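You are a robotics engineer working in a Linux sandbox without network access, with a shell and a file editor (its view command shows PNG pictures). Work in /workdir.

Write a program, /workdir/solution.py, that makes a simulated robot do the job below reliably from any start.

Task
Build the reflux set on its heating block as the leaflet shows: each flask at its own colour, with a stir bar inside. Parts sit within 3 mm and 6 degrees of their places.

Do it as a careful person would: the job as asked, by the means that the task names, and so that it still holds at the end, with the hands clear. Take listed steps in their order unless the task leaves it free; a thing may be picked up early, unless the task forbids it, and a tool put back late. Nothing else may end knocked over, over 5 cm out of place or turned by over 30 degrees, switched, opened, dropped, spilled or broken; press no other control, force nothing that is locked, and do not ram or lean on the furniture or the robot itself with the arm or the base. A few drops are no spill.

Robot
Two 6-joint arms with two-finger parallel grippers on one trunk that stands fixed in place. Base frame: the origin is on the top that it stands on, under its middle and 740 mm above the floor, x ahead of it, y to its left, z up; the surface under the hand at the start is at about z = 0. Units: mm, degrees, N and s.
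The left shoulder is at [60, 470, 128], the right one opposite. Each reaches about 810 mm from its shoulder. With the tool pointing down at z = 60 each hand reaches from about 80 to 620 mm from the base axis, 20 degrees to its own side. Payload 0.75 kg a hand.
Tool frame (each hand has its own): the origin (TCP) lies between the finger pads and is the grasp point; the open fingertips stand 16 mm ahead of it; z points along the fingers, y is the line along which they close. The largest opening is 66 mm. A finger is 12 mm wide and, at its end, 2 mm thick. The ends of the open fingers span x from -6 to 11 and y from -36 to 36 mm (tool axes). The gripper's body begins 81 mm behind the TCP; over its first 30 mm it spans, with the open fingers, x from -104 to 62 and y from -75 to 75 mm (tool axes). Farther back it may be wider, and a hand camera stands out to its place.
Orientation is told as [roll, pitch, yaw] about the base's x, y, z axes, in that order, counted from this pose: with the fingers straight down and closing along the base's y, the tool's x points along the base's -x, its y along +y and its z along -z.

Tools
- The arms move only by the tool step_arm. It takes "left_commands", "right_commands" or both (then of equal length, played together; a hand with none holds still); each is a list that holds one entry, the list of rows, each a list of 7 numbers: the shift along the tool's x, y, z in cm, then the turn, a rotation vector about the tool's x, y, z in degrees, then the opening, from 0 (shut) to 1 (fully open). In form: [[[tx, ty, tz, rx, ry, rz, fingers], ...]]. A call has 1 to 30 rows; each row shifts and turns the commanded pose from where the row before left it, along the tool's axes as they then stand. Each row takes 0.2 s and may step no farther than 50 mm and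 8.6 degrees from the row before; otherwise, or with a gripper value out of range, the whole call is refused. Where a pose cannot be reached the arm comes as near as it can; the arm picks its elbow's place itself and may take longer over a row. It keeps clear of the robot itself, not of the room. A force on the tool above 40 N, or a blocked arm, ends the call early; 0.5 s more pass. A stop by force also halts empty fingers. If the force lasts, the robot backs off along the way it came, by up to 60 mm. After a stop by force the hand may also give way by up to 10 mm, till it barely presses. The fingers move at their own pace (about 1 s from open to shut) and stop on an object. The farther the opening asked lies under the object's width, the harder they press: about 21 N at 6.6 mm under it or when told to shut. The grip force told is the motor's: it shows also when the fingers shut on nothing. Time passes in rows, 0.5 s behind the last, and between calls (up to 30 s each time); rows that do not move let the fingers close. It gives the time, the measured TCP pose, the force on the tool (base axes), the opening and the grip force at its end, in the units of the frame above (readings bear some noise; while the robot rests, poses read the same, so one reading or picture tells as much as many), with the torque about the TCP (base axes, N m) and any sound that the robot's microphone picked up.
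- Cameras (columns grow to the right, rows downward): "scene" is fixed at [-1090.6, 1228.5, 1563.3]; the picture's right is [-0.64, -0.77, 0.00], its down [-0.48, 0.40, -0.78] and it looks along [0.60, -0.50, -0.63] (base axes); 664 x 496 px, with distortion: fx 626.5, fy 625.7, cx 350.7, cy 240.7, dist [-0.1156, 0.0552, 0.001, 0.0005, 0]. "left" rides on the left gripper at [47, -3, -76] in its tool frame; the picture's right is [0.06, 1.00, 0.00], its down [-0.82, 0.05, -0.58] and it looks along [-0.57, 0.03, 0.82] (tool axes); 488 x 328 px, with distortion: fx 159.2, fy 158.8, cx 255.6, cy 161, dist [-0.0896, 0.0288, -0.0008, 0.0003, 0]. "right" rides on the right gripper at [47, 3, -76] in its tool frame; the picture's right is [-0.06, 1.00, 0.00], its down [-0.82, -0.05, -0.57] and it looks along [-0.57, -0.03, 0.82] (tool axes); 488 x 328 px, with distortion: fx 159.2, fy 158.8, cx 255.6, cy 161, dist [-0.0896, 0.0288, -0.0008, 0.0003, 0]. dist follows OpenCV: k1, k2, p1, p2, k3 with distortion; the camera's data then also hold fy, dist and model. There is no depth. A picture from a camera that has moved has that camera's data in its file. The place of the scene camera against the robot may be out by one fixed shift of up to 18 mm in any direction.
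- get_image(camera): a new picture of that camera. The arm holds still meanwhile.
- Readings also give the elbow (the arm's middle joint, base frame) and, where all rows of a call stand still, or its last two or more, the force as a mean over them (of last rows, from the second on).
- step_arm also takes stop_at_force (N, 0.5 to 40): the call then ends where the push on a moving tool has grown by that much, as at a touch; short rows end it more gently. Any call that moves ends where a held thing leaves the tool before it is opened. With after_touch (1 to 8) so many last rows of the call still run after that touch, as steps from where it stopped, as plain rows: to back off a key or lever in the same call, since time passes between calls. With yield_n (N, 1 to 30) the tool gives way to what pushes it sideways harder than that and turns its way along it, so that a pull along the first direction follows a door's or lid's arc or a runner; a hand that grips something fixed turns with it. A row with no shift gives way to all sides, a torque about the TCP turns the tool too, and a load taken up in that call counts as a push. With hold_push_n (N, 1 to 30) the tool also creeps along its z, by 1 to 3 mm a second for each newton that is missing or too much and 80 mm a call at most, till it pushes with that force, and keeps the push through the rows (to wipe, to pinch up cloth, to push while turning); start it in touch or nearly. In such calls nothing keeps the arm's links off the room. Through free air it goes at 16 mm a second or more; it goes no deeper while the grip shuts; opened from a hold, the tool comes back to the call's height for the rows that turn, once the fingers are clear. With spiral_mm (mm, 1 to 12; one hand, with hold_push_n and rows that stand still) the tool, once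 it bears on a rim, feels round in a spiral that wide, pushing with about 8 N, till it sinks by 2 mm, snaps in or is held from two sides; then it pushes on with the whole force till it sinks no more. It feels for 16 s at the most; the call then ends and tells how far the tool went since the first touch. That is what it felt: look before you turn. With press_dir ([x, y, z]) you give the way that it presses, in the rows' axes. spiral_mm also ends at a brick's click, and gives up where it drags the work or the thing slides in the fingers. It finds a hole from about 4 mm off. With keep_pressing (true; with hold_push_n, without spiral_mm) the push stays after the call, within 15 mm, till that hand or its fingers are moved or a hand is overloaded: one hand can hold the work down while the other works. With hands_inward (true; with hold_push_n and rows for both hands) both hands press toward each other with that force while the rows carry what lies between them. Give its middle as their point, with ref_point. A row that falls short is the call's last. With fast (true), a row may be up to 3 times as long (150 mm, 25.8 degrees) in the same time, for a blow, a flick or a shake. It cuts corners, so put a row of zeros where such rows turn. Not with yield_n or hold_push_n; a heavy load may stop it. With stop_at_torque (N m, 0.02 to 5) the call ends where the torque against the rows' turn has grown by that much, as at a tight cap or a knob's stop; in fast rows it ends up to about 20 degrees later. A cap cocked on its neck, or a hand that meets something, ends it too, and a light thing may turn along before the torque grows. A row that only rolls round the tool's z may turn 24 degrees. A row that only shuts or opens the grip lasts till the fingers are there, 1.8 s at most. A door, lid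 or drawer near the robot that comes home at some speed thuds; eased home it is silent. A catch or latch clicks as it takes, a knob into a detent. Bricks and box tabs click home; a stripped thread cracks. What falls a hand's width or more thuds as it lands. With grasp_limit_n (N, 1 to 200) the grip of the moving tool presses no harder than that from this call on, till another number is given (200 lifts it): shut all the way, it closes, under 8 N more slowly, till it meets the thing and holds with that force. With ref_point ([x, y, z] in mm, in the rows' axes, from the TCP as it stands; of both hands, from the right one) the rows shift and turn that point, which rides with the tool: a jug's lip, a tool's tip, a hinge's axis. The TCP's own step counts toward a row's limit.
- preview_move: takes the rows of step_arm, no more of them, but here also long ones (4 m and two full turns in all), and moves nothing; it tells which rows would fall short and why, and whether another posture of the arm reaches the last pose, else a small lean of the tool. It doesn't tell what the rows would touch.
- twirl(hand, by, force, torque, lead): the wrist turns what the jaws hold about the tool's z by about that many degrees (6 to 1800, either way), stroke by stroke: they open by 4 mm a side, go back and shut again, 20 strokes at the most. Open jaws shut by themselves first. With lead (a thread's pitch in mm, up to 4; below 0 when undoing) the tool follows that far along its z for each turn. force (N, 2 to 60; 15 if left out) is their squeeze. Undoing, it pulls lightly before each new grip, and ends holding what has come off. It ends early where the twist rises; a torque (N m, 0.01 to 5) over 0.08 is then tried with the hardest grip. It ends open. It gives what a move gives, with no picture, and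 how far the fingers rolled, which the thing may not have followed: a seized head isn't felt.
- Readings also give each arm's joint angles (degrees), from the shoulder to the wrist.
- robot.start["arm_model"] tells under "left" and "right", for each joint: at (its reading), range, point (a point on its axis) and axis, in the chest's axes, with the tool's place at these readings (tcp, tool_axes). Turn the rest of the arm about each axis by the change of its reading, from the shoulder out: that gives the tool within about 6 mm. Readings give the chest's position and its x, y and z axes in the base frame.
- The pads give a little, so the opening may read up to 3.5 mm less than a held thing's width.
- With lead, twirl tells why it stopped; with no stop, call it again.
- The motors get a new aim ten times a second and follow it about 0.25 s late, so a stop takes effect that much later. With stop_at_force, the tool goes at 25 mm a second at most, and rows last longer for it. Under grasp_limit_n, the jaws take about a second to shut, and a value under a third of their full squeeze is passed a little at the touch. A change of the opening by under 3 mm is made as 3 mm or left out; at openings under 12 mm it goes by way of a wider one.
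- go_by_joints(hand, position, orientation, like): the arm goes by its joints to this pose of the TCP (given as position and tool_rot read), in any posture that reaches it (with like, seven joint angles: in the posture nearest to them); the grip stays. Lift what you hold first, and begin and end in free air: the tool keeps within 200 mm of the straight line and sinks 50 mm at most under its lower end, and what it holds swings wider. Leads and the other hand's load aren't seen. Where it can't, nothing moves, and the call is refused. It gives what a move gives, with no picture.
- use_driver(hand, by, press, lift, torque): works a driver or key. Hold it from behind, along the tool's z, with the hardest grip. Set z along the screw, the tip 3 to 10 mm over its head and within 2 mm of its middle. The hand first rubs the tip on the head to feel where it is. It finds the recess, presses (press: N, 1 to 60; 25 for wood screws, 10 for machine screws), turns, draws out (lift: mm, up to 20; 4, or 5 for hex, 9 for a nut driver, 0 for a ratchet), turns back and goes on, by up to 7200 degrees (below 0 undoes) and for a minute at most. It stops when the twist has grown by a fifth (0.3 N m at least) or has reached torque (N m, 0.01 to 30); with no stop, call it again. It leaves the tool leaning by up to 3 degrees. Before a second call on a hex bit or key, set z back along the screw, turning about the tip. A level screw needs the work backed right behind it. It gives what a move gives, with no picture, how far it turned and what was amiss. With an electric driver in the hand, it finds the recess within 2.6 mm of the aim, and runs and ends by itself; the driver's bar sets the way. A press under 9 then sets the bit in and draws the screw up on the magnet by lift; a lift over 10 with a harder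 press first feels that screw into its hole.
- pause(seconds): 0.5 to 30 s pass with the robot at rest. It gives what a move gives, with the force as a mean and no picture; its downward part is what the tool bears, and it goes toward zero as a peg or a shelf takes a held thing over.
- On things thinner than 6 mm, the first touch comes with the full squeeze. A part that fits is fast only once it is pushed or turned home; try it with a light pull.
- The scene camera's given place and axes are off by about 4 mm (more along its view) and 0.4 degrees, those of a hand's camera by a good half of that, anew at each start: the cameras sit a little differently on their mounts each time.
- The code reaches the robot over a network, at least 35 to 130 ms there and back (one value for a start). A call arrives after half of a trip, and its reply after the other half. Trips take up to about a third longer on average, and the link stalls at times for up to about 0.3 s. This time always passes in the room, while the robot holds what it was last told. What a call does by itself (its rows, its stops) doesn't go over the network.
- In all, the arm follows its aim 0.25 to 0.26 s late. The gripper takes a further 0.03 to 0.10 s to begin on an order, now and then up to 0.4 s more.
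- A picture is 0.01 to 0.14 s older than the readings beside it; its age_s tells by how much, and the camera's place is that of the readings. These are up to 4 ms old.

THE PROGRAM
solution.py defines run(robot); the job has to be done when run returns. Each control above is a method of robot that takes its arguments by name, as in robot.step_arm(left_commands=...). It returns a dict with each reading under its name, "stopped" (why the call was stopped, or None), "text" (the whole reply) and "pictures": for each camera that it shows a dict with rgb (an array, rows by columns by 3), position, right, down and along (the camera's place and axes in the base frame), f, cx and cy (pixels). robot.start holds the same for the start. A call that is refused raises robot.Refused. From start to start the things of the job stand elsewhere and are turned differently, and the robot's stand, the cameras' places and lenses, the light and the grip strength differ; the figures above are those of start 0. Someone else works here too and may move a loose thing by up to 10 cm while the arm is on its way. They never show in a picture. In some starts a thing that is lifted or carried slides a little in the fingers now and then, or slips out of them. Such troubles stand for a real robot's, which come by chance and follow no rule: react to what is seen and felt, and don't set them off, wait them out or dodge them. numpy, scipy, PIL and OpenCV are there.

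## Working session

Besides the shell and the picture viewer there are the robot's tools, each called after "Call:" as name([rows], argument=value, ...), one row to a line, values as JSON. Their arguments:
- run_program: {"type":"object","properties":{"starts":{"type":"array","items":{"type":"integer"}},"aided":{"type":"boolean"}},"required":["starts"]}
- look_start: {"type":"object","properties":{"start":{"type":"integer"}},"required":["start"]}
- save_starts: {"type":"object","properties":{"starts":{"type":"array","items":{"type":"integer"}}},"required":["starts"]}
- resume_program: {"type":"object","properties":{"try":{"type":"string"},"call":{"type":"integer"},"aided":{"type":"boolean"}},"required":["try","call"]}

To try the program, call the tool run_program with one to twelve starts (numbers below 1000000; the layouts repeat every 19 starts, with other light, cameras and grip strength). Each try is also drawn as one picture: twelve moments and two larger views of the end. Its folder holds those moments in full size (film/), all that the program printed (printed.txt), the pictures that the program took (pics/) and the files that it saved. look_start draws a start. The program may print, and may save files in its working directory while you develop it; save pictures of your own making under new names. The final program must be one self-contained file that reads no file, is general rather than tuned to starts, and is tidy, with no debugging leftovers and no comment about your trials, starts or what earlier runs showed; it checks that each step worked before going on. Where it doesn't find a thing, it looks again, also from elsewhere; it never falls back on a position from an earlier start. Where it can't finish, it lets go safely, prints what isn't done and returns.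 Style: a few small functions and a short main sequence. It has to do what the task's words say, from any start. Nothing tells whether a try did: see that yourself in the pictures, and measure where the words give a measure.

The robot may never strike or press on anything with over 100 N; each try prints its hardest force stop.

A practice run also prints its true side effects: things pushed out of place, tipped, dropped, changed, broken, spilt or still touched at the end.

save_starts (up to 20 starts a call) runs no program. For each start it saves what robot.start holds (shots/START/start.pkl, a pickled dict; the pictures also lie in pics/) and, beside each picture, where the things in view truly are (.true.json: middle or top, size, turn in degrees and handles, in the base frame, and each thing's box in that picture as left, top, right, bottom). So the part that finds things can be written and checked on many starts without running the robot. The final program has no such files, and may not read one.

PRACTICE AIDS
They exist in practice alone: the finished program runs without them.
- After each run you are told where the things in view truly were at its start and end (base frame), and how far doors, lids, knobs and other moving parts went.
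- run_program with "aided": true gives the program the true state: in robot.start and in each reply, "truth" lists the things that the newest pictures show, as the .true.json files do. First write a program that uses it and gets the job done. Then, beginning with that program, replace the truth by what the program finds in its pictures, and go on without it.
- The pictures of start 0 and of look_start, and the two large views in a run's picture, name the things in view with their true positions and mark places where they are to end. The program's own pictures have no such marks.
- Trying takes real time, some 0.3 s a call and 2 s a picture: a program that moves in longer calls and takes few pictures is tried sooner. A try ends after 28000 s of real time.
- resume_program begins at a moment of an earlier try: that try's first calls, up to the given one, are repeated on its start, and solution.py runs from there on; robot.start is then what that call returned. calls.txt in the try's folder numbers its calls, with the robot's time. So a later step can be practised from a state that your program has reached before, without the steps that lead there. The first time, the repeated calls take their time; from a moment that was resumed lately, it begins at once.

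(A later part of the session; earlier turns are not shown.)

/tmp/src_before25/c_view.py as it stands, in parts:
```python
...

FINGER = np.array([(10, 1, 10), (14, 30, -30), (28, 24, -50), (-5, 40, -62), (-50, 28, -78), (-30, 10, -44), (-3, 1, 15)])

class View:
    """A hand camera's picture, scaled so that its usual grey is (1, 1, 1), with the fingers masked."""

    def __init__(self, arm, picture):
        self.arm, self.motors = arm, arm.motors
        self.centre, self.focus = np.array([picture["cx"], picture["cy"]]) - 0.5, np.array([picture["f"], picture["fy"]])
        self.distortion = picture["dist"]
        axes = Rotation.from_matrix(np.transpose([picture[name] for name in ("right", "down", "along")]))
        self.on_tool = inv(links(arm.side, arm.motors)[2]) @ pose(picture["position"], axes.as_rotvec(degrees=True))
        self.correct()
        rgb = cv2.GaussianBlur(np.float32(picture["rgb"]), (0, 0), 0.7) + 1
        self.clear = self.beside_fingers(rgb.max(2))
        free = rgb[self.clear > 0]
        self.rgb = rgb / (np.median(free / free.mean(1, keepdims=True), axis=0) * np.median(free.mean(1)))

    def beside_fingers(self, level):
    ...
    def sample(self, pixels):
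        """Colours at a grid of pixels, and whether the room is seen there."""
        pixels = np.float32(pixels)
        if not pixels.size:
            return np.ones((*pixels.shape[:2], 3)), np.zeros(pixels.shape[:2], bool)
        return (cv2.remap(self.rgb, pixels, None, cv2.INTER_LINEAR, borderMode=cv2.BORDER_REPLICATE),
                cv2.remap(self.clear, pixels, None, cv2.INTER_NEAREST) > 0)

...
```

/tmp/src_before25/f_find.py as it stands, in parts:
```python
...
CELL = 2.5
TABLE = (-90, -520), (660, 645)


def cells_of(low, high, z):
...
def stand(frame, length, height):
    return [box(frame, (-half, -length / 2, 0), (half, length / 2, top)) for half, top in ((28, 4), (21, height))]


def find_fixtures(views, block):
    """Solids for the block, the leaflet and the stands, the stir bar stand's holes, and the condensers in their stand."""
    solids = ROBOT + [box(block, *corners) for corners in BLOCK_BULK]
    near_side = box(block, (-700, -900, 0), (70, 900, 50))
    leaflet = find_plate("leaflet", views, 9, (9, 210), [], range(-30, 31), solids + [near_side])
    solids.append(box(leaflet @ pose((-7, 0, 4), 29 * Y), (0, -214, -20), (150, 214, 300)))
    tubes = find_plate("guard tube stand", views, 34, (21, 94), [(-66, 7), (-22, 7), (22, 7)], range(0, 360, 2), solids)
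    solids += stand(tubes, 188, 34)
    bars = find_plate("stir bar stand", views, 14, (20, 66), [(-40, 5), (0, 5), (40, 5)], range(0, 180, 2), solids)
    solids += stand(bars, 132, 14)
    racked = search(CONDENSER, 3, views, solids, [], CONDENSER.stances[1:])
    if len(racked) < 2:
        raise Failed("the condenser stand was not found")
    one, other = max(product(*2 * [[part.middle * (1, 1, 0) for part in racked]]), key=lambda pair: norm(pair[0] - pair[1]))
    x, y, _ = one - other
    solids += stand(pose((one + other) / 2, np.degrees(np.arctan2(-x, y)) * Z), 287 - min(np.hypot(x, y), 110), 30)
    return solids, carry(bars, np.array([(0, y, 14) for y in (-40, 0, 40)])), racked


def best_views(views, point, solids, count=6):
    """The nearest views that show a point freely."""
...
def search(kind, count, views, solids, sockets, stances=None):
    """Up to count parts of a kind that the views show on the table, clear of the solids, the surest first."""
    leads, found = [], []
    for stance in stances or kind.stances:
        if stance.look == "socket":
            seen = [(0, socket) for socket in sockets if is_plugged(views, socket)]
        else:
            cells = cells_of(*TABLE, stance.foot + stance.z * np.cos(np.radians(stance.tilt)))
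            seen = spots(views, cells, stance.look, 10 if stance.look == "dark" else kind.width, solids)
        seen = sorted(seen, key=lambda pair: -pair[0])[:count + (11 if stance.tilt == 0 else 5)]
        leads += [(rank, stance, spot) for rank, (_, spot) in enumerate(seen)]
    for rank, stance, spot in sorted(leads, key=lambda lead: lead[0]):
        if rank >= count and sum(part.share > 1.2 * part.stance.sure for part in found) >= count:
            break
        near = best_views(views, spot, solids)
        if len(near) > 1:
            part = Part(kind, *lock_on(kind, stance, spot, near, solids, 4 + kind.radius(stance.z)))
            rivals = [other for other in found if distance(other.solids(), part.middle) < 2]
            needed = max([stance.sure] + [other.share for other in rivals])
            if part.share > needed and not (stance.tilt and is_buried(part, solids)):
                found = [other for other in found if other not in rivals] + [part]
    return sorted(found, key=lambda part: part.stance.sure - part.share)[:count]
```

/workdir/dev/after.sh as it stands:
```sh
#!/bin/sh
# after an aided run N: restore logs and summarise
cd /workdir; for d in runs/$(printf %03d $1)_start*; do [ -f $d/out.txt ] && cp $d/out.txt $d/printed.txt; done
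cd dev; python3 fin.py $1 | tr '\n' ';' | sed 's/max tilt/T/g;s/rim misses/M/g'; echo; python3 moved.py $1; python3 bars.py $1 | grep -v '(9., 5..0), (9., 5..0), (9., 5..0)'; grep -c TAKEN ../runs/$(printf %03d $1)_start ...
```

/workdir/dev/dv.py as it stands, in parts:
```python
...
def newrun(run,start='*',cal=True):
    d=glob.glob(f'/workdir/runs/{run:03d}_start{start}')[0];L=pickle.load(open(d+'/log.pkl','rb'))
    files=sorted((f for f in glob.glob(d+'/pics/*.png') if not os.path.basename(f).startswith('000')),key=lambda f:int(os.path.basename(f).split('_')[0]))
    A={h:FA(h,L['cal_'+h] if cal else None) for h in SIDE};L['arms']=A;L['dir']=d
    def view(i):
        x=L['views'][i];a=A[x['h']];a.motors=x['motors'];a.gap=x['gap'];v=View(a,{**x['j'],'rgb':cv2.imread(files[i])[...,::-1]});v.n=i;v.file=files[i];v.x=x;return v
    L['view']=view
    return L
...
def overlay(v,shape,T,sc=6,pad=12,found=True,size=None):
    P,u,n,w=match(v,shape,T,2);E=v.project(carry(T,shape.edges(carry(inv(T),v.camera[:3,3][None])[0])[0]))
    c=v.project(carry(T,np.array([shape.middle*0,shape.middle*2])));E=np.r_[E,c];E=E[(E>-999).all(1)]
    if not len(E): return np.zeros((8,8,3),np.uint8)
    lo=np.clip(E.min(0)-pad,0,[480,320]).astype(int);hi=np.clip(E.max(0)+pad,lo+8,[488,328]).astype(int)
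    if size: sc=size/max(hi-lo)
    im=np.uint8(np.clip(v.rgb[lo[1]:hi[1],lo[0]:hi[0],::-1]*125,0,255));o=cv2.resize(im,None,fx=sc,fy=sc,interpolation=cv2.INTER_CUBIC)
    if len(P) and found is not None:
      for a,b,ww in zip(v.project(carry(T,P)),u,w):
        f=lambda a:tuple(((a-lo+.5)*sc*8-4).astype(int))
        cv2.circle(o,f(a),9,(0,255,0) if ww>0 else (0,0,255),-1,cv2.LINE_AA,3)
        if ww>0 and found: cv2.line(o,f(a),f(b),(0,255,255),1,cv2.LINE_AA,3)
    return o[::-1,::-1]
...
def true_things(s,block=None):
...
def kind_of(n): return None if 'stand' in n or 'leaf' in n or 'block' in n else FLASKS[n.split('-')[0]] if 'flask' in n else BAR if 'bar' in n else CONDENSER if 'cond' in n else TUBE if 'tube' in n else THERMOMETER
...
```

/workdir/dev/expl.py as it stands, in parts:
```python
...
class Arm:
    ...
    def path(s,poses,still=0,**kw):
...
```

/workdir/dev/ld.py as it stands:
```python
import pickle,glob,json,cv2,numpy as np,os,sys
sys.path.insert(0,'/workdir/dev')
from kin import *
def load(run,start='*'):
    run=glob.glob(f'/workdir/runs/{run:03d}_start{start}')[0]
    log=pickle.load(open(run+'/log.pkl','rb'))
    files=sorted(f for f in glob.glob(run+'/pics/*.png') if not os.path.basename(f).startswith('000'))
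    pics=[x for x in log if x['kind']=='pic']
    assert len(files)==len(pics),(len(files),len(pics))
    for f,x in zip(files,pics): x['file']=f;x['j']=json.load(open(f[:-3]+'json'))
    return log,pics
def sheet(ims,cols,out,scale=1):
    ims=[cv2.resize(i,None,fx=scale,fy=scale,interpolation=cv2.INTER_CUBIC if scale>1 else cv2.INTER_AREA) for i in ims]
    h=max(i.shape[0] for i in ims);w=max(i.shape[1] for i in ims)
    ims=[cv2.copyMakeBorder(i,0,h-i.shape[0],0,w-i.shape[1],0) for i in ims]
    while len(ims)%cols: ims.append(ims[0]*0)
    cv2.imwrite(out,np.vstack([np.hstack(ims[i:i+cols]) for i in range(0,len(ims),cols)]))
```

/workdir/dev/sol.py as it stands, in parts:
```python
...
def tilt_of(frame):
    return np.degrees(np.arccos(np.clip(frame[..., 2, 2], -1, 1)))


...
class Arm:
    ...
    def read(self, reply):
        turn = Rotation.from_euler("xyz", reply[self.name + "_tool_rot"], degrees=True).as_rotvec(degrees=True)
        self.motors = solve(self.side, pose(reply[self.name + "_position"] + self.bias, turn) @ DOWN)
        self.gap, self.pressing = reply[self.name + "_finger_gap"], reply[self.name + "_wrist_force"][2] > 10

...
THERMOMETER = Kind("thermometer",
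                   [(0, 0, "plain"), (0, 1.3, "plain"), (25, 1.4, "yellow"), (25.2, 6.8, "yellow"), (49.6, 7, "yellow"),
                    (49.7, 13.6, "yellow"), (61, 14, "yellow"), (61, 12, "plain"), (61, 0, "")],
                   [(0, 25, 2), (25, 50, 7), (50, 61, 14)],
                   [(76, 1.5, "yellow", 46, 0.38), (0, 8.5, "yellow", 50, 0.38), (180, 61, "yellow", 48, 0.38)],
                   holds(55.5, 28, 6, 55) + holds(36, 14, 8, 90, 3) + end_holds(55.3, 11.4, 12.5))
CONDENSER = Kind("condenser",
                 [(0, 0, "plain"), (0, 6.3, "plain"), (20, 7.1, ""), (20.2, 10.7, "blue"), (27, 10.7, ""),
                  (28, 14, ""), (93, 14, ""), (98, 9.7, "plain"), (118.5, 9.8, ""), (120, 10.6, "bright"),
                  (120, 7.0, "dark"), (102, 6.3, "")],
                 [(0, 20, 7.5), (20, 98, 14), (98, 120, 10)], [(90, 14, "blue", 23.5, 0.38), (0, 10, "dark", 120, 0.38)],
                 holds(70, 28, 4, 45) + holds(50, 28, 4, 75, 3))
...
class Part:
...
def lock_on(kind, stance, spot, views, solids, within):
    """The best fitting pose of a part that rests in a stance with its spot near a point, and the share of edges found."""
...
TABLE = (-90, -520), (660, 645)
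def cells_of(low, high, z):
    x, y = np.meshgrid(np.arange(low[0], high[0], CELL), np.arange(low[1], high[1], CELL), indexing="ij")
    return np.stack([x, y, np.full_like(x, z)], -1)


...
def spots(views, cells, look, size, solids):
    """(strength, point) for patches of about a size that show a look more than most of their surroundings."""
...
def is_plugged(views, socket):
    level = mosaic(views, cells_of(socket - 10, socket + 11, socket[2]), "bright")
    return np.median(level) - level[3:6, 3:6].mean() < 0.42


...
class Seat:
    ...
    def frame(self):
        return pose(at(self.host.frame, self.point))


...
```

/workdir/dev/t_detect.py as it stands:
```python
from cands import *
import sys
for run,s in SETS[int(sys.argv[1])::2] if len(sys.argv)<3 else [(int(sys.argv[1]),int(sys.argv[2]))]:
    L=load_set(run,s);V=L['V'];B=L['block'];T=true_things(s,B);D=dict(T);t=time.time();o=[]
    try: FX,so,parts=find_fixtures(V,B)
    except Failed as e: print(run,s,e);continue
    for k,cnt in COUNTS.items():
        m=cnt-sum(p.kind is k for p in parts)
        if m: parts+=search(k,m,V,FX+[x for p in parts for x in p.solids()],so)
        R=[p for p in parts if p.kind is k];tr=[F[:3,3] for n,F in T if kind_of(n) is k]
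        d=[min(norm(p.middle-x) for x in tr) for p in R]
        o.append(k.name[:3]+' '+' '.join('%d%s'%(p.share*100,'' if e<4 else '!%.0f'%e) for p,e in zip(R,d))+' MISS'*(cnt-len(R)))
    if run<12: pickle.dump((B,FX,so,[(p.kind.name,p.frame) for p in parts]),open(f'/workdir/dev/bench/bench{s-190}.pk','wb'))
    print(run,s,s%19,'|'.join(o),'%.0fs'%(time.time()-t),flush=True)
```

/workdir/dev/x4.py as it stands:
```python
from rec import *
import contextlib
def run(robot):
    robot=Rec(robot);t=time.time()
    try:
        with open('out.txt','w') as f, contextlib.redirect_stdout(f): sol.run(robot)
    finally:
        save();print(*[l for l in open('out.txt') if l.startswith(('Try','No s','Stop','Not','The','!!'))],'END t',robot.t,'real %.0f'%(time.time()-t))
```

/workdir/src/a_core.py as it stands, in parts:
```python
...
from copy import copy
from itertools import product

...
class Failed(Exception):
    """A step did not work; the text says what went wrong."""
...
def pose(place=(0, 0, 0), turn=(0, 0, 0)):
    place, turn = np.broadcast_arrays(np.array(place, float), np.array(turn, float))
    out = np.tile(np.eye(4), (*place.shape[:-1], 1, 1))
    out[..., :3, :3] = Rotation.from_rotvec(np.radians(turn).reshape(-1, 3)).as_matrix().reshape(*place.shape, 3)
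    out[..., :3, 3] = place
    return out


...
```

```bash
cd /workdir; python3 - <<'E'
def sub(f,a,b):
    s=open('/workdir/'+f).read();assert s.count(a)==1,(f,a,s.count(a));open('/workdir/'+f,'w').write(s.replace(a,b))
sub('src/a_core.py','from itertools import product','from itertools import permutations, product')
sub('src/f_find.py','''def find_fixtures(views, block):
''','''def find_rack(views, solids):
    """The condensers in their stand, in order. It holds three in a row, so any two lead to the third."""
    stance, rows = CONDENSER.stances[1], []

    def third(foot):
        spot = foot + stance.z * Z
        near = best_views(views, spot, solids) or views
        return Part(CONDENSER, *lock_on(CONDENSER, stance, spot, near, solids, 8))

    for one, other in permutations(search(CONDENSER, 3, views, solids, [], [stance]), 2):
        a, b = one.frame[:3, 3], other.frame[:3, 3]
        if abs(norm(b - a) - RACK_PITCH) < 8:
            rows.append([one, other, third(2 * b - a)])
        elif abs(norm(b - a) - 2 * RACK_PITCH) < 8:
            rows.append([one, third((a + b) / 2), other])
    if not rows:
        raise Failed("the condenser stand was not found")
    return [part for part in max(rows, key=lambda row: sum(part.share for part in row)) if part.share > stance.sure]


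def find_fixtures(views, block):
''')
sub('src/f_find.py','''    racked = search(CONDENSER, 3, views, solids, [], CONDENSER.stances[1:])
    if len(racked) < 2:
        raise Failed("the condenser stand was not found")
    one, other = max(product(*2 * [[part.middle * (1, 1, 0) for part in racked]]), key=lambda pair: norm(pair[0] - pair[1]))
    x, y, _ = one - other
    solids += stand(pose((one + other) / 2, np.degrees(np.arctan2(-x, y)) * Z), 287 - min(np.hypot(x, y), 110), 30)
''','''    racked = find_rack(views, solids)
    first, last = racked[0].middle * (1, 1, 0), racked[-1].middle * (1, 1, 0)
    x, y, _ = last - first
    unsure = max(2 * RACK_PITCH - np.hypot(x, y), 0)  # an empty place may be at either end
    solids += stand(pose((first + last) / 2, np.degrees(np.arctan2(-x, y)) * Z), 177 + unsure, 30)
''')
sub('src/f_find.py','''TABLE = (-90, -520), (660, 645)
''','''TABLE = (-90, -520), (660, 645)
RACK_PITCH = 55
''')
sub('src/f_find.py','count + (11 if stance.tilt == 0 else 5)','count + (21 if stance.tilt == 0 else 5)')
E
./build.sh; cd dev; cat > t_350c.py <<'E'
from dv import *
L=newrun(30,350);V=[L['view'](i) for i in range(61)]
_search=sol.search
for drop in (None,0,1,2):
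    sol.search=lambda *a: [p for k,p in enumerate(_search(*a)) if k!=drop]
    t=time.time();FX,so,R=find_fixtures(V,L['block']);print(drop,[(p.middle,round(p.share,2)) for p in R],FX[-1][1],time.time()-t)
sol.search=_search
P=search(THERMOMETER,1,V,FX,so);print([(p.middle,p.share) for p in P])
E
python3 t_350c.py; sed -n '/condenser right/,/guard/p' ../runs/030_start339/out.txt | cut -c1-170 | head -60
```

```text
None [(array([ 283.34, -275.81,   68.46]), np.float64(0.76)), (array([ 272.13, -222.15,   68.45]), np.float64(0.71)), (array([ 260.95, -168.26,   68.79]), np.float64(0.7))] [21.   88.57 15.  ] 19.24589228630066
0 [(array([ 260.94, -168.25,   68.78]), np.float64(0.67)), (array([ 272.13, -222.15,   68.45]), np.float64(0.71)), (array([ 283.38, -275.82,   68.46]), np.float64(0.75))] [21.   88.56 15.  ] 18.8916175365448
1 [(array([ 283.34, -275.81,   68.46]), np.float64(0.76)), (array([ 272.12, -222.15,   68.45]), np.float64(0.71)), (array([ 260.94, -168.25,   68.78]), np.float64(0.67))] [21.   88.57 15.  ] 19.48604393005371
2 [(array([ 283.34, -275.81,   68.46]), np.float64(0.76)), (array([ 272.13, -222.15,   68.45]), np.float64(0.71)), (array([ 260.95, -168.26,   68.79]), np.float64(0.7))] [21.   88.57 15.  ] 17.901229858398438
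[(array([ 325.03, -344.9 ,    7.62]), np.float64(0.6844444444444444))]
844 condenser right [461.04 -72.51  68.33] view 158 call 510
   measure 0.72 moved [-0.72 -0.62  0.48]
   grasp 1.3 w 28/54 lean 45 [ 0.58 -0.4  -0.71] view 160
   last 0.95 err [-1.59  0.11 -3.03] [-0.19 -0.26  0.33] gap 26.5
   grip1 0.56 [-1.98  0.33  1.39] -2.0 slid 0.76 [-2.24  0.56 -1.95] -3.2
   aside [ 310. -340.   14.] [-0.52  0.52 -0.68]
893 condenser right [ 455.67 -182.72   68.73] view 162 call 540
   measure 0.63 moved [0.33 1.04 0.65]
   grasp 0.7 w 28/54 lean 45 [-0.47  0.53 -0.71] view 164
   last 0.80 err [ 1.58 -0.57 -0.02] [0.23 0.65 0.01] gap 26.7
   grip1 0.82 [-1.04 -0.18  0.87] -0.4
   place 0.7 [ 0.24  0.67 -0.7 ] [68. 47. 28.  2. 59. -2.] view 166
   host 0.71 moved [-0.02  1.24  0.14] side 0.74 off [ 1.48  0.25 -0.96] from [-43.55 205.31 -71.85]
   grip2 0.76 [-0.9  -0.61 -4.19] 0.1
   left [0.02 0.61 3.33 0.  ]
   inspect 0.70 foot [ 0.05  2.84 -0.25] tilt 0.3
963 condenser right [ 458.33 -127.68   68.72] view 175 call 587
   measure 0.69 moved [-0.02 -0.35  0.47]
   grasp 0.4 w 28/54 lean 45 [ 0.66 -0.26 -0.7 ] view 177
   last 0.90 err [-1.37 -0.27 -1.66] [ 0.04 -0.33 -0.05] gap 26.5
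   grip1 0.72 [-0.97 -0.2   0.94] -1.2
   place 0.3 [ 0.53  0.44 -0.73] [ 73.  33.  54. -27.  57.  41.] view 179
   host 0.58 moved [-0.26 -0.3  -0.17] side 0.68 off [ 0.75 -0.73  0.98] from [-121.03  185.39    1.02]
   grip2 0.72 [ 2.87 -0.1  -1.64] 2.1
   left [-1.35  0.78 -0.33  0.  ]
   inspect 0.69 foot [-1.07  0.98  0.43] tilt 0.2
1035 condenser right [ 309.36 -339.64   13.12] view 188 call 636
   measure 0.57 moved [-1.2  -1.6  -0.06]
   grasp 1.6 w 28/54 lean 55 [-0.41  0.39 -0.82] view 190
   last 1.00 err [-0.64 -0.19 -0.86] [-1.28 -0.51  1.28] gap 26.7
   grip1 0.57 [0.38 0.64 0.72] -0.8 slid 0.64 [0.96 1.06 5.86] 1.1
   place 0.5 [ 0.    0.81 -0.59] [ 54.  16.  87.  47.  40. -63.] view 192
   host 0.49 moved [-0.09  0.13 -0.24] side 0.77 off [ 2.42 -1.05  0.24] from [-97.52 197.52  -8.74]
   grip2 0.63 [ 0.18  1.03 -3.04] 1.4
   left [-0.26  1.99  1.97  0.  ]
   inspect 0.76 foot [-0.92  1.3   0.05] tilt 0.3
1111 guard tube right [ 461.27 -288.31   35.03] view 201 call 685
```

```bash
cd /workdir/dev; cat > t_rank.py <<'E'
"rank of each true part among the leads of the first survey"
from dv import *
import re,sys
D=[d for d in sorted(glob.glob('/workdir/runs/0[123][0-9]_start*')) if int(d.split('/')[-1][:3]) in(19,21,24,25,28,29,30) and os.path.exists(d+'/log.pkl')]
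out=[]
for d in D[int(sys.argv[1])::2]:
    run,s=int(d.split('/')[-1][:3]),int(d.split('start')[-1]);L=newrun(run,s)
    if L.get('block') is None: continue
    n=min(69,int(re.search(r'\n\d+ red flask .* view (\d+)',open(d+'/printed.txt').read())[1]));n=61 if n==69 and s==350 else n
    V=[L['view'](i) for i in range(n)];FX=L['fixtures'];cache={}
    for name,F in true_things(s,L['block']):
        k=kind_of(name)
        if k is None: continue
        tilt=tilt_of(F);st=min(k.stances,key=lambda x:abs(x.tilt-min(tilt,180-tilt)))
        if st.look=='socket': out.append((k.name,'socket',0 if is_plugged(V,F[:3,3]*(1,1,0)+14*Z) else 99,0,s));continue
        if (k,st) not in cache: cache[k,st]=sorted(spots(V,cells_of(*TABLE,st.foot+st.z*np.cos(np.radians(st.tilt))),st.look,10 if st.look=='dark' else k.width,FX[:-2] if k is CONDENSER else FX),key=lambda p:-p[0])
        near=[(r,a) for r,(a,p) in enumerate(cache[k,st]) if norm(p[:2]-F[:2,3])<(10 if st.tilt==0 else 32 if k is THERMOMETER else 15)]
        out.append((k.name,st.tilt,near[0][0] if near else 99,near[0][1] if near else 0,s))
pickle.dump(out,open('/tmp/rank%s.pk'%sys.argv[1],'wb'))
E
(OMP_NUM_THREADS=1 timeout 570 python3 t_rank.py 0 & OMP_NUM_THREADS=1 timeout 570 python3 t_rank.py 1; wait); python3 - <<'E'
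import pickle,collections
R=sum((pickle.load(open('/tmp/rank%d.pk'%i,'rb')) for i in(0,1)),[]);G=collections.defaultdict(list)
for n,st,r,a,s in R: G[n,st].append((r,round(float(a),2),s))
for k,g in G.items(): print(k,len(g),'worst ranks',sorted(g,reverse=True)[:6],'weakest',min(x[1] for x in g))
E
```

```text
('red flask', 0) 77 worst ranks [(99, 0.0, 350), (99, 0.0, 349), (99, 0.0, 348), (99, 0.0, 347), (99, 0.0, 346), (99, 0.0, 344)] weakest 0.0
('stir bar', 90) 210 worst ranks [(3, 0.31, 279), (3, 0.26, 339), (3, 0.26, 336), (3, 0.26, 331), (3, 0.26, 255), (3, 0.22, 293)] weakest 0.18
('condenser', 0) 231 worst ranks [(19, 0.28, 350), (12, 0.33, 263), (10, 0.47, 249), (10, 0.39, 287), (10, 0.38, 263), (9, 0.45, 331)] weakest 0.28
('guard tube', 0) 206 worst ranks [(2, 0.19, 335), (2, 0.18, 332), (2, 0.18, 323), (2, 0.18, 297), (2, 0.18, 278), (2, 0.17, 345)] weakest 0.08
('blue flask', 0) 77 worst ranks [(99, 0.0, 350), (99, 0.0, 349), (99, 0.0, 348), (99, 0.0, 347), (99, 0.0, 346), (99, 0.0, 345)] weakest 0.0
('green flask', 0) 77 worst ranks [(99, 0.0, 350), (99, 0.0, 349), (99, 0.0, 348), (99, 0.0, 347), (99, 0.0, 346), (99, 0.0, 345)] weakest 0.0
('thermometer', 76) 73 worst ranks [(99, 0.0, 350), (0, 0.37, 336), (0, 0.37, 302), (0, 0.37, 298), (0, 0.37, 283), (0, 0.37, 279)] weakest 0.0
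('thermometer', 0) 16 worst ranks [(99, 0.0, 346), (99, 0.0, 345), (99, 0.0, 335), (99, 0.0, 327), (99, 0.0, 326), (99, 0.0, 316)] weakest 0.0
('stir bar', 'socket') 21 worst ranks [(0, 0.0, 349), (0, 0.0, 348), (0, 0.0, 344), (0, 0.0, 340), (0, 0.0, 338), (0, 0.0, 330)] weakest 0.0
('guard tube', 90) 20 worst ranks [(0, 0.34, 320), (0, 0.34, 312), (0, 0.34, 282), (0, 0.33, 301), (0, 0.32, 331), (0, 0.32, 258)] weakest 0.2
('guard tube', 45) 5 worst ranks [(0, 0.24, 321), (0, 0.24, 283), (0, 0.24, 264), (0, 0.2, 340), (0, 0.17, 302)] weakest 0.17
```

```bash
cd /workdir; cat par2.sh; (./par2.sh t_detect.py > /tmp/detect.txt 2>&1 &) ; sleep 2; cat solution.py
```

```text
#!/bin/sh
export OMP_NUM_THREADS=1 OPENBLAS_NUM_THREADS=1; cd /workdir/dev
python3 $1 0 > /tmp/o1 2>&1 &
python3 $1 1 > /tmp/o2 2>&1; wait; cat /tmp/o1 /tmp/o2
import sys
sys.path.insert(0,'/workdir/dev')
from x4 import run
```

Call:
run_program(starts=[351,352,353,354,355,356,357,358,359,360,361,369], aided=true)

```text
start 351: the program ran to its end; ended at 1873 s after 768 calls; force stops 0; side effects: none; picture: runs/031_start351/film.png
truly, at the start (base frame, mm): red-banded flask middle [322.0, 360.0, 34.0], turned 18.0 degrees; short stir bar middle [251.0, 409.0, 4.0], turned -176.0 degrees; air condenser middle [431.0, -79.0, 70.0], turned -107.0 degrees; guard tube middle [365.0, 75.0, 34.0], turned 107.0 degrees; blue-banded flask middle [440.0, 383.0, 34.0], turned 83.0 degrees; short stir bar middle [299.0, 294.0, 4.0], turned -56.0 degrees; air condenser middle [416.0, -132.0, 70.0], turned -107.0 degrees; guard tube middle [178.0, -376.0, 34.0], turned -61.0 degrees; green-banded flask middle [360.0, 234.0, 34.0], turned 23.0 degrees; short stir bar middle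 [301.0, 229.0, 4.0], turned -31.0 degrees; air condenser middle [400.0, -185.0, 70.0], turned -107.0 degrees; guard tube middle [146.0, -140.0, 34.0], turned 62.0 degrees; dial thermometer middle [238.0, -390.0, 8.0], turned -91.0 degrees; condenser stand middle [416.0, -132.0, 15.0], turned -107.0 degrees; stir bar stand middle [208.0, 300.0, 7.0], turned -90.0 degrees; guard tube stand middle [218.0, -240.0, 17.0], turned -90.0 degrees
truly, at the end (base frame, mm): red-banded flask middle [257.0, 130.0, 81.0], turned 30.0 degrees; air condenser middle [257.0, -6.0, 155.0], turned -88.0 degrees; guard tube middle [257.0, 130.0, 229.0], turned 105.0 degrees; blue-banded flask middle [258.0, 61.0, 81.0], turned 5.0 degrees; air condenser middle [258.0, 62.0, 155.0], turned -96.0 degrees; guard tube middle [257.0, -6.0, 229.0], turned -102.0 degrees; green-banded flask middle [257.0, -6.0, 81.0], turned -40.0 degrees; air condenser middle [257.0, 130.0, 155.0], turned -130.0 degrees; guard tube middle [258.0, 62.0, 229.0], turned 97.0 degrees; dial thermometer middle [258.0, -58.0, 69.0], turned 179.0 degrees; stir bar stand middle [208.0, 300.0, 7.0], turned -90.0 degrees; guard tube stand middle [218.0, -240.0, 17.0], turned -90.0 degrees; condenser stand middle [416.0, -132.0, 15.0], turned -107.0 degrees
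The reflux set is built.
 END t 1873.3 real 3244

start 352: the program ran to its end; ended at 1720 s after 769 calls; force stops 0; side effects: none; picture: runs/031_start352/film.png
truly, at the start (base frame, mm): red-banded flask middle [336.0, 317.0, 34.0], turned 175.0 degrees; air condenser middle [368.0, -263.0, 70.0], turned -65.0 degrees; guard tube middle [410.0, 79.0, 34.0], turned -55.0 degrees; short stir bar middle [185.0, 314.0, 4.0], turned 37.0 degrees; air condenser middle [391.0, -313.0, 70.0], turned -65.0 degrees; guard tube middle [400.0, -58.0, 34.0], turned -11.0 degrees; green-banded flask middle [505.0, 192.0, 34.0], turned -170.0 degrees; short stir bar middle [419.0, 125.0, 4.0], turned 93.0 degrees; air condenser middle [414.0, -363.0, 70.0], turned -65.0 degrees; guard tube middle [67.0, -259.0, 34.0], turned -5.0 degrees; dial thermometer middle [98.0, -115.0, 9.0], turned 2.0 degrees; stir bar stand middle [258.0, 250.0, 7.0], turned -90.0 degrees; guard tube stand middle [140.0, -175.0, 17.0], turned -120.0 degrees; condenser stand middle [391.0, -313.0, 15.0], turned -65.0 degrees; reflux leaflet middle [658.0, -92.0, 133.0], turned -88.0 degrees
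truly, at the end (base frame, mm): red-banded flask middle [308.0, 80.0, 81.0], turned -171.0 degrees; air condenser middle [309.0, 12.0, 155.0], turned 9.0 degrees; guard tube middle [307.0, 80.0, 229.0], turned -65.0 degrees; blue-banded flask middle [309.0, 12.0, 81.0], turned 164.0 degrees; air condenser middle [308.0, -55.0, 155.0], turned -58.0 degrees; guard tube middle [308.0, -55.0, 229.0], turned -11.0 degrees; green-banded flask middle [308.0, -55.0, 81.0], turned 161.0 degrees; air condenser middle [307.0, 80.0, 155.0], turned -55.0 degrees; guard tube middle [309.0, 12.0, 229.0], turned -123.0 degrees; dial thermometer middle [308.0, -108.0, 69.0], turned -151.0 degrees; condenser stand middle [390.0, -313.0, 15.0], turned -66.0 degrees; stir bar stand middle [258.0, 250.0, 7.0], turned -90.0 degrees; guard tube stand middle [140.0, -175.0, 17.0], turned -120.0 degrees
The reflux set is built.
 END t 1720.0 real 3252

start 353: the simulator could not run this start; take another

start 354: the program ran to its end; ended at 1811 s after 789 calls; force stops 0; side effects: none; picture: runs/031_start354/film.png
truly, at the start (base frame, mm): red-banded flask middle [347.0, 339.0, 34.0], turned -96.0 degrees; short stir bar middle [402.0, 435.0, 4.0], turned 117.0 degrees; air condenser middle [393.0, -112.0, 70.0], turned -94.0 degrees; guard tube middle [426.0, -39.0, 34.0], turned -98.0 degrees; blue-banded flask middle [308.0, 513.0, 34.0], turned -42.0 degrees; air condenser middle [389.0, -167.0, 70.0], turned -94.0 degrees; guard tube middle [315.0, -193.0, 34.0], turned 25.0 degrees; green-banded flask middle [426.0, 206.0, 34.0], turned -25.0 degrees; short stir bar middle [99.0, 207.0, 4.0], turned 42.0 degrees; air condenser middle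 [385.0, -222.0, 70.0], turned -94.0 degrees; guard tube middle [461.0, -144.0, 34.0], turned -62.0 degrees; dial thermometer middle [212.0, -291.0, 39.0], turned 164.0 degrees; condenser stand middle [389.0, -167.0, 15.0], turned -94.0 degrees; stir bar stand middle [258.0, 350.0, 7.0], turned -90.0 degrees; guard tube stand middle [163.0, -207.0, 17.0], turned -62.0 degrees; reflux leaflet middle [605.0, 224.0, 133.0], turned -99.0 degrees
truly, at the end (base frame, mm): red-banded flask middle [309.0, 180.0, 81.0], turned -97.0 degrees; air condenser middle [307.0, 44.0, 155.0], turned -57.0 degrees; guard tube middle [307.0, 43.0, 229.0], turned -92.0 degrees; blue-banded flask middle [309.0, 113.0, 81.0], turned -177.0 degrees; air condenser middle [309.0, 113.0, 155.0], turned -118.0 degrees; guard tube middle [309.0, 114.0, 229.0], turned 129.0 degrees; green-banded flask middle [307.0, 44.0, 81.0], turned -43.0 degrees; air condenser middle [309.0, 181.0, 155.0], turned -128.0 degrees; guard tube middle [309.0, 180.0, 229.0], turned -102.0 degrees; dial thermometer middle [308.0, -8.0, 69.0], turned 117.0 degrees; stir bar stand middle [258.0, 350.0, 7.0], turned -90.0 degrees; guard tube stand middle [163.0, -207.0, 17.0], turned -62.0 degrees; condenser stand middle [389.0, -167.0, 15.0], turned -94.0 degrees; reflux leaflet middle [605.0, 224.0, 133.0], turned -99.0 degrees
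The reflux set is built.
 END t 1810.5 real 3288

start 355: the simulator could not run this start; take another

start 356: the program ran to its end; ended at 1913 s after 844 calls; force stops 0; side effects: none; picture: runs/031_start356/film.png
truly, at the start (base frame, mm): red-banded flask middle [375.0, 334.0, 34.0], turned 1.0 degrees; short stir bar middle [305.0, 288.0, 4.0], turned -176.0 degrees; air condenser middle [310.0, -179.0, 70.0], turned -94.0 degrees; guard tube middle [403.0, -265.0, 34.0], turned -91.0 degrees; blue-banded flask middle [427.0, 466.0, 34.0], turned 127.0 degrees; short stir bar middle [364.0, 288.0, 4.0], turned 63.0 degrees; air condenser middle [306.0, -234.0, 70.0], turned -94.0 degrees; guard tube middle [112.0, -322.0, 34.0], turned -94.0 degrees; green-banded flask middle [363.0, 217.0, 34.0], turned -1.0 degrees; short stir bar middle [384.0, 155.0, 4.0], turned -159.0 degrees; air condenser middle [303.0, -289.0, 70.0], turned -94.0 degrees; guard tube middle [387.0, 3.0, 34.0], turned 54.0 degrees; dial thermometer middle [411.0, -219.0, 9.0], turned 171.0 degrees; condenser stand middle [306.0, -234.0, 15.0], turned -94.0 degrees; guard tube stand middle [170.0, -249.0, 17.0], turned -105.0 degrees; reflux leaflet middle [571.0, 16.0, 133.0], turned -89.0 degrees
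truly, at the end (base frame, mm): red-banded flask middle [258.0, 131.0, 81.0], turned -17.0 degrees; air condenser middle [258.0, 131.0, 155.0], turned 2.0 degrees; guard tube middle [258.0, 131.0, 229.0], turned 19.0 degrees; blue-banded flask middle [259.0, 63.0, 81.0], turned 36.0 degrees; air condenser middle [259.0, 63.0, 155.0], turned -4.0 degrees; guard tube middle [259.0, -6.0, 229.0], turned 175.0 degrees; green-banded flask middle [259.0, -5.0, 81.0], turned -35.0 degrees; air condenser middle [259.0, -5.0, 155.0], turned -124.0 degrees; guard tube middle [259.0, 63.0, 229.0], turned 60.0 degrees; dial thermometer middle [258.0, -58.0, 69.0], turned 180.0 degrees; stir bar stand middle [208.0, 300.0, 7.0], turned -90.0 degrees; condenser stand middle [306.0, -234.0, 15.0], turned -94.0 degrees; guard tube stand middle [170.0, -249.0, 17.0], turned -105.0 degrees
Trying again, since the green flask is no longer where it was.
 The reflux set is built.
 END t 1912.8 real 3327

start 357: the program ran to its end; ended at 1762 s after 763 calls; force stops 0; side effects: none; picture: runs/031_start357/film.png
truly, at the start (base frame, mm): red-banded flask middle [349.0, 300.0, 34.0], turned -126.0 degrees; air condenser middle [344.0, -172.0, 70.0], turned -94.0 degrees; guard tube middle [272.0, -174.0, 34.0], turned 130.0 degrees; blue-banded flask middle [374.0, 402.0, 34.0], turned -171.0 degrees; short stir bar middle [291.0, 237.0, 4.0], turned -43.0 degrees; air condenser middle [340.0, -227.0, 70.0], turned -94.0 degrees; guard tube middle [268.0, -221.0, 11.0], turned -90.0 degrees; green-banded flask middle [385.0, 82.0, 34.0], turned 94.0 degrees; short stir bar middle [138.0, 110.0, 4.0], turned -70.0 degrees; air condenser middle [336.0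, -282.0, 70.0], turned -94.0 degrees; guard tube middle [353.0, -86.0, 34.0], turned 16.0 degrees; dial thermometer middle [141.0, -268.0, 9.0], turned -18.0 degrees; reflux leaflet middle [542.0, 118.0, 133.0], turned -87.0 degrees; condenser stand middle [340.0, -227.0, 15.0], turned -94.0 degrees; guard tube stand middle [218.0, -240.0, 17.0], turned -90.0 degrees; stir bar stand middle [198.0, 335.0, 7.0], turned -63.0 degrees
truly, at the end (base frame, mm): red-banded flask middle [259.0, 130.0, 81.0], turned -134.0 degrees; air condenser middle [259.0, 130.0, 155.0], turned 3.0 degrees; guard tube middle [257.0, 63.0, 229.0], turned -178.0 degrees; blue-banded flask middle [258.0, 63.0, 81.0], turned -174.0 degrees; air condenser middle [258.0, 63.0, 155.0], turned -6.0 degrees; guard tube middle [258.0, -5.0, 229.0], turned 8.0 degrees; green-banded flask middle [258.0, -5.0, 81.0], turned 68.0 degrees; air condenser middle [259.0, -5.0, 155.0], turned -117.0 degrees; guard tube middle [259.0, 129.0, 229.0], turned -10.0 degrees; dial thermometer middle [258.0, -58.0, 69.0], turned -176.0 degrees; stir bar stand middle [198.0, 335.0, 7.0], turned -63.0 degrees; guard tube stand middle [212.0, -238.0, 17.0], turned -91.0 degrees; condenser stand middle [339.0, -227.0, 15.0], turned -94.0 degrees
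!! 633.6 None ["left hand out of reach, approached as far as the arm can: row 5 (row 5: the arm would meet the robot's body; short by 3.0 mm and 5.0 degrees)"]
 The reflux set is built.
 END t 1762.3 real 3271

start 358: the program ran to its end; ended at 1723 s after 774 calls; force stops 0; side effects: none; picture: runs/031_start358/film.png
truly, at the start (base frame, mm): red-banded flask middle [336.0, 388.0, 34.0], turned -66.0 degrees; short stir bar middle [121.0, 267.0, 4.0], turned -170.0 degrees; air condenser middle [453.0, -74.0, 70.0], turned -93.0 degrees; guard tube middle [281.0, -188.0, 11.0], turned -130.0 degrees; blue-banded flask middle [325.0, 461.0, 34.0], turned -156.0 degrees; short stir bar middle [121.0, 321.0, 4.0], turned 47.0 degrees; air condenser middle [450.0, -129.0, 70.0], turned -93.0 degrees; guard tube middle [413.0, -323.0, 34.0], turned -65.0 degrees; green-banded flask middle [439.0, 179.0, 34.0], turned -67.0 degrees; short stir bar middle [275.0, 246.0, 4.0], turned -51.0 degrees; air condenser middle [448.0, -184.0, 70.0], turned -93.0 degrees; guard tube middle [453.0, -290.0, 34.0], turned 8.0 degrees; dial thermometer middle [38.0, -270.0, 9.0], turned 88.0 degrees; guard tube stand middle [168.0, -208.0, 17.0], turned -124.0 degrees; condenser stand middle [450.0, -129.0, 15.0], turned -93.0 degrees; stir bar stand middle [258.0, 350.0, 7.0], turned -90.0 degrees
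truly, at the end (base frame, mm): red-banded flask middle [309.0, 181.0, 81.0], turned -59.0 degrees; air condenser middle [309.0, 181.0, 155.0], turned 14.0 degrees; guard tube middle [309.0, 45.0, 229.0], turned 24.0 degrees; blue-banded flask middle [308.0, 113.0, 81.0], turned 94.0 degrees; air condenser middle [308.0, 113.0, 155.0], turned -15.0 degrees; guard tube middle [308.0, 113.0, 229.0], turned 36.0 degrees; green-banded flask middle [309.0, 45.0, 81.0], turned -99.0 degrees; air condenser middle [309.0, 45.0, 155.0], turned -76.0 degrees; guard tube middle [308.0, 181.0, 229.0], turned 139.0 degrees; dial thermometer middle [308.0, -8.0, 69.0], turned 116.0 degrees; stir bar stand middle [258.0, 350.0, 7.0], turned -90.0 degrees; guard tube stand middle [168.0, -208.0, 17.0], turned -124.0 degrees
The reflux set is built.
 END t 1723.2 real 3256

start 359: the program ran to its end; ended at 1909 s after 867 calls; force stops 0; side effects: none; picture: runs/031_start359/film.png
truly, at the start (base frame, mm): red-banded flask middle [348.0, 269.0, 34.0], turned 63.0 degrees; short stir bar middle [169.0, 366.0, 18.0], turned -95.0 degrees; air condenser middle [275.0, -209.0, 70.0], turned -91.0 degrees; guard tube middle [164.0, -124.0, 28.0], turned 131.0 degrees; blue-banded flask middle [302.0, 425.0, 34.0], turned 88.0 degrees; short stir bar middle [-15.0, 267.0, 4.0], turned 157.0 degrees; air condenser middle [274.0, -264.0, 70.0], turned -91.0 degrees; guard tube middle [287.0, -70.0, 34.0], turned -42.0 degrees; green-banded flask middle [321.0, 141.0, 34.0], turned 164.0 degrees; short stir bar middle [136.0, 212.0, 4.0], turned 111.0 degrees; air condenser middle [273.0, -319.0, 70.0], turned -91.0 degrees; guard tube middle [282.0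, 13.0, 34.0], turned -114.0 degrees; dial thermometer middle [331.0, -75.0, 9.0], turned 136.0 degrees; stir bar stand middle [166.0, 326.0, 7.0], turned -95.0 degrees; condenser stand middle [274.0, -264.0, 15.0], turned -91.0 degrees; guard tube stand middle [168.0, -240.0, 17.0], turned -90.0 degrees
truly, at the end (base frame, mm): red-banded flask middle [208.0, 131.0, 81.0], turned 66.0 degrees; air condenser middle [208.0, 131.0, 155.0], turned 33.0 degrees; guard tube middle [207.0, -5.0, 229.0], turned -137.0 degrees; blue-banded flask middle [209.0, 63.0, 81.0], turned -23.0 degrees; air condenser middle [209.0, 63.0, 155.0], turned 4.0 degrees; guard tube middle [208.0, 131.0, 229.0], turned -89.0 degrees; green-banded flask middle [207.0, -5.0, 81.0], turned 155.0 degrees; short stir bar middle [211.0, -1.0, 54.0], turned -36.0 degrees; air condenser middle [207.0, -5.0, 155.0], turned -111.0 degrees; guard tube middle [209.0, 63.0, 229.0], turned -154.0 degrees; dial thermometer middle [208.0, -58.0, 69.0], turned -71.0 degrees; condenser stand middle [274.0, -264.0, 15.0], turned -91.0 degrees; stir bar stand middle [165.0, 325.0, 7.0], turned -94.0 degrees; guard tube stand middle [168.0, -240.0, 17.0], turned -90.0 degrees
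Trying again, since the red flask is no longer where it was.
 !! 734.3 None ["left hand out of reach, approached as far as the arm can: row 4 (row 4: the arm would meet the robot's body; short by 5.0 mm and 7.0 degrees)"]
 The reflux set is built.
 END t 1908.5 real 3428

start 360: the simulator could not run this start; take another

start 361: the simulator could not run this start; take another

start 369: the simulator could not run this start; take another
```

```bash
cd /workdir; free -m; cat /sys/fs/cgroup/memory.max /sys/fs/cgroup/memory.peak /sys/fs/cgroup/memory.events 2>/dev/null; df -h /workdir | tail -1; du -sh runs; ps aux --sort=-rss | head -5 | cut -c1-150; ls -d runs/031*; for s in 353 355 360 361 369; do ls runs/031_start$s 2>/dev/null | tr '\n' ' '; ls runs/031_start$s/pics 2>/dev/null | wc -l; tail -2 runs/031_start$s/out.txt 2>/dev/null| cut -c1-150; done; cat /tmp/detect.txt | cut -c1-170
```

```text
               total        used        free      shared  buff/cache   available
Mem:            3984        3819         133          13         304         165
Swap:              0           0           0
/dev/vda        252G   10G   72G  13% /
8.5G	runs
USER       PID %CPU %MEM    VSZ   RSS TTY      STAT START   TIME COMMAND
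root         1  0.8  0.3  66540 14292 ?        S<Ll Dec27   4:41 /process_api --firecracker-init --addr 0.0.0.0:2024 --max-ws-buffer-size 32768 --bloc
runs/031_start351
runs/031_start352
runs/031_start353
runs/031_start354
runs/031_start355
runs/031_start356
runs/031_start357
runs/031_start358
runs/031_start359
runs/031_start360
runs/031_start361
runs/031_start369
out.txt pics printed.txt solution.py 408
out.txt pics printed.txt solution.py 440
out.txt pics printed.txt solution.py 340
out.txt pics printed.txt solution.py 372
out.txt pics printed.txt solution.py 336
```

```bash
pkill -f t_detect.py; cd /workdir; for s in 353 355 360 361 369 351; do echo "== $s"; tail -3 runs/031_start$s/printed.txt | cut -c1-200; ls -l --time-style=full-iso runs/031_start$s/pics | sort -k7 | sed -n '2p;$p' | awk '{print $7,$9}'; done; sleep 3; free -m
```

```text
== 353
00:00:00.000000000 000_left.json
00:00:00.000000000 724_left.png
== 355
00:00:00.000000000 000_left.json
00:00:00.000000000 780_right.png
== 360
00:00:00.000000000 000_left.json
00:00:00.000000000 597_right.png
== 361
00:00:00.000000000 000_left.json
00:00:00.000000000 565_right.png
== 369
00:00:00.000000000 000_left.json
00:00:00.000000000 574_right.png
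== 351
The reflux set is built.
 END t 1873.3 real 3244
00:00:00.000000000 000_left.json
00:00:00.000000000 830_right.png
               total        used        free      shared  buff/cache   available
Mem:            3984         406        3541          13         310        3578
Swap:              0           0           0
```

```bash
cd /workdir; python3 - <<'E'
def sub(f,a,b):
    s=open('/workdir/'+f).read();assert s.count(a)==1,(f,a,s.count(a));open('/workdir/'+f,'w').write(s.replace(a,b))
sub('src/c_view.py','''        self.rgb = rgb / (np.median(free / free.mean(1, keepdims=True), axis=0) * np.median(free.mean(1)))
''','''        grey = np.median(free / free.mean(1, keepdims=True), axis=0) * np.median(free.mean(1))
        self.rgb = np.uint16((GREY * rgb / grey).clip(0, 65535))
''')
sub('src/c_view.py','''borderMode=cv2.BORDER_REPLICATE),
''','''borderMode=cv2.BORDER_REPLICATE) / GREY,
''')
sub('src/c_view.py','''FINGER = np.array(''','''GREY = np.float32(4096)  # the level at which a picture's usual grey is kept
FINGER = np.array(''')
sub('src/c_view.py','''    """A hand camera's picture, scaled so that its usual grey is (1, 1, 1), with the fingers masked."""''','''    """A hand camera's picture with the fingers masked; its colours are read so that its usual grey is (1, 1, 1)."""''')
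sub('dev/dv.py','v.rgb[lo[1]:hi[1],lo[0]:hi[0],::-1]*125','v.rgb[lo[1]:hi[1],lo[0]:hi[0],::-1]/4096*125')
sub('dev/x4.py',"'real %.0f'%(time.time()-t))","'real %.0f'%(time.time()-t),'MB',__import__('resource').getrusage(0).ru_maxrss//1024)")
E
./build.sh; cd dev; OMP_NUM_THREADS=1 /usr/bin/env python3 -c "
import sys,resource;sys.argv=['x','17','215'];exec(open('t_detect.py').read());print(resource.getrusage(0).ru_maxrss//1024)"; cd ..; du -sh runs; rm -rf runs/031_start{353,355,360,361,369}; dev/after.sh 31
```

```text
17 215 6 red 78|blu 85|gre 80|the 61|con 71 73 70|gua 59 54 46|sti 69 78 77 32s
203
8.5G	runs
351 T 0 M 1 tries 0 aside 0;352 T 0 M 1 tries 0 aside 0;354 T 0 M 3 tries 0 aside 0;356 T 0 M 0 tries 2 aside 0;357 T 0 M 1 tries 0 aside 0;358 T 0 M 2 tries 0 aside 0;359 T 0 M 1 tries 1 aside 0;
31 356 green-banded flask view 89 [363. 217.  34.] 0 -1.0 -> [440. 162.  34.] 0 1.0 95 mm
31 359 red-banded flask view 65 [348. 269.  34.] 0 63.0 -> [293. 348.  34.] 0 53.0 96 mm
31 standing 0 of 21
351:0 352:3 354:0 356:0 357:0 358:0 359:1 
```

```bash
cd /workdir; cat dev/fin.py; grep -n "Trying\|gone\|!!" runs/031_start356/out.txt | cut -c1-150; grep -h TAKEN runs/031_start352/out.txt runs/031_start359/out.txt | cut -c1-150; grep -c eased runs/03[01]_start*/out.txt | sed 's/.*start//;s/.out.txt//' | tr '\n' ' '
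```

```text
"final true tilts and retries per run"
import sys,glob,pickle,re,numpy as np
for d in sorted(glob.glob('/workdir/runs/%03d_start*'%int(sys.argv[1]))):
    L=pickle.load(open(d+'/log.pkl','rb'));txt=open(d+'/printed.txt').read();T={}
    for x in L['views'][-4:]:
        for t in x['truth'] or []:
            if t['centre'][2]>66 and 'leaf' not in t['name']: T[(t['name'][:3],round(t['centre'][1]/20))]=t['tilt']
    miss=[m for m in re.findall(r'left \[(.*?)\]',txt) if len(m.split())==4 and float(m.split()[2])>5]
    print(d[-3:],'max tilt',max(T.values(),default=0),'rim misses',len(miss),'tries',txt.count('Trying'),'aside',txt.count('aside'))
34:   last 0.12Trying again, since the green flask is not in front of the fingers.
38:Trying again, since the green flask is no longer where it was.
   grip1 0.08 [-1.2   0.02  0.9 ] -1.0 slid 0.69 [14.99  0.37  9.37] 4.7 TAKEN
   grip1 0.45 [-0.9   0.25  0.11] -0.2 slid 0.63 [-0.5   0.25  4.72] 8.5 TAKEN
   grip2 0.30 [ 0.53 -0.6  -2.04] 3.5 slid 0.42 [ 3.94 -0.26 -6.71] -2.0 slid 0.51 [ 3.41 -0.27 -5.71] -6.7 TAKEN
   grip2 0.59 [ 4.37 -0.    1.93] 3.0 slid 0.78 [3.06 0.05 3.68] -0.4 TAKEN
339:3 340:2 341:0 342:0 343:0 344:2 345:1 346:1 347:2 348:1 349:1 350:0 351:0 352:1 354:0 356:0 357:0 358:2 359:0 
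```

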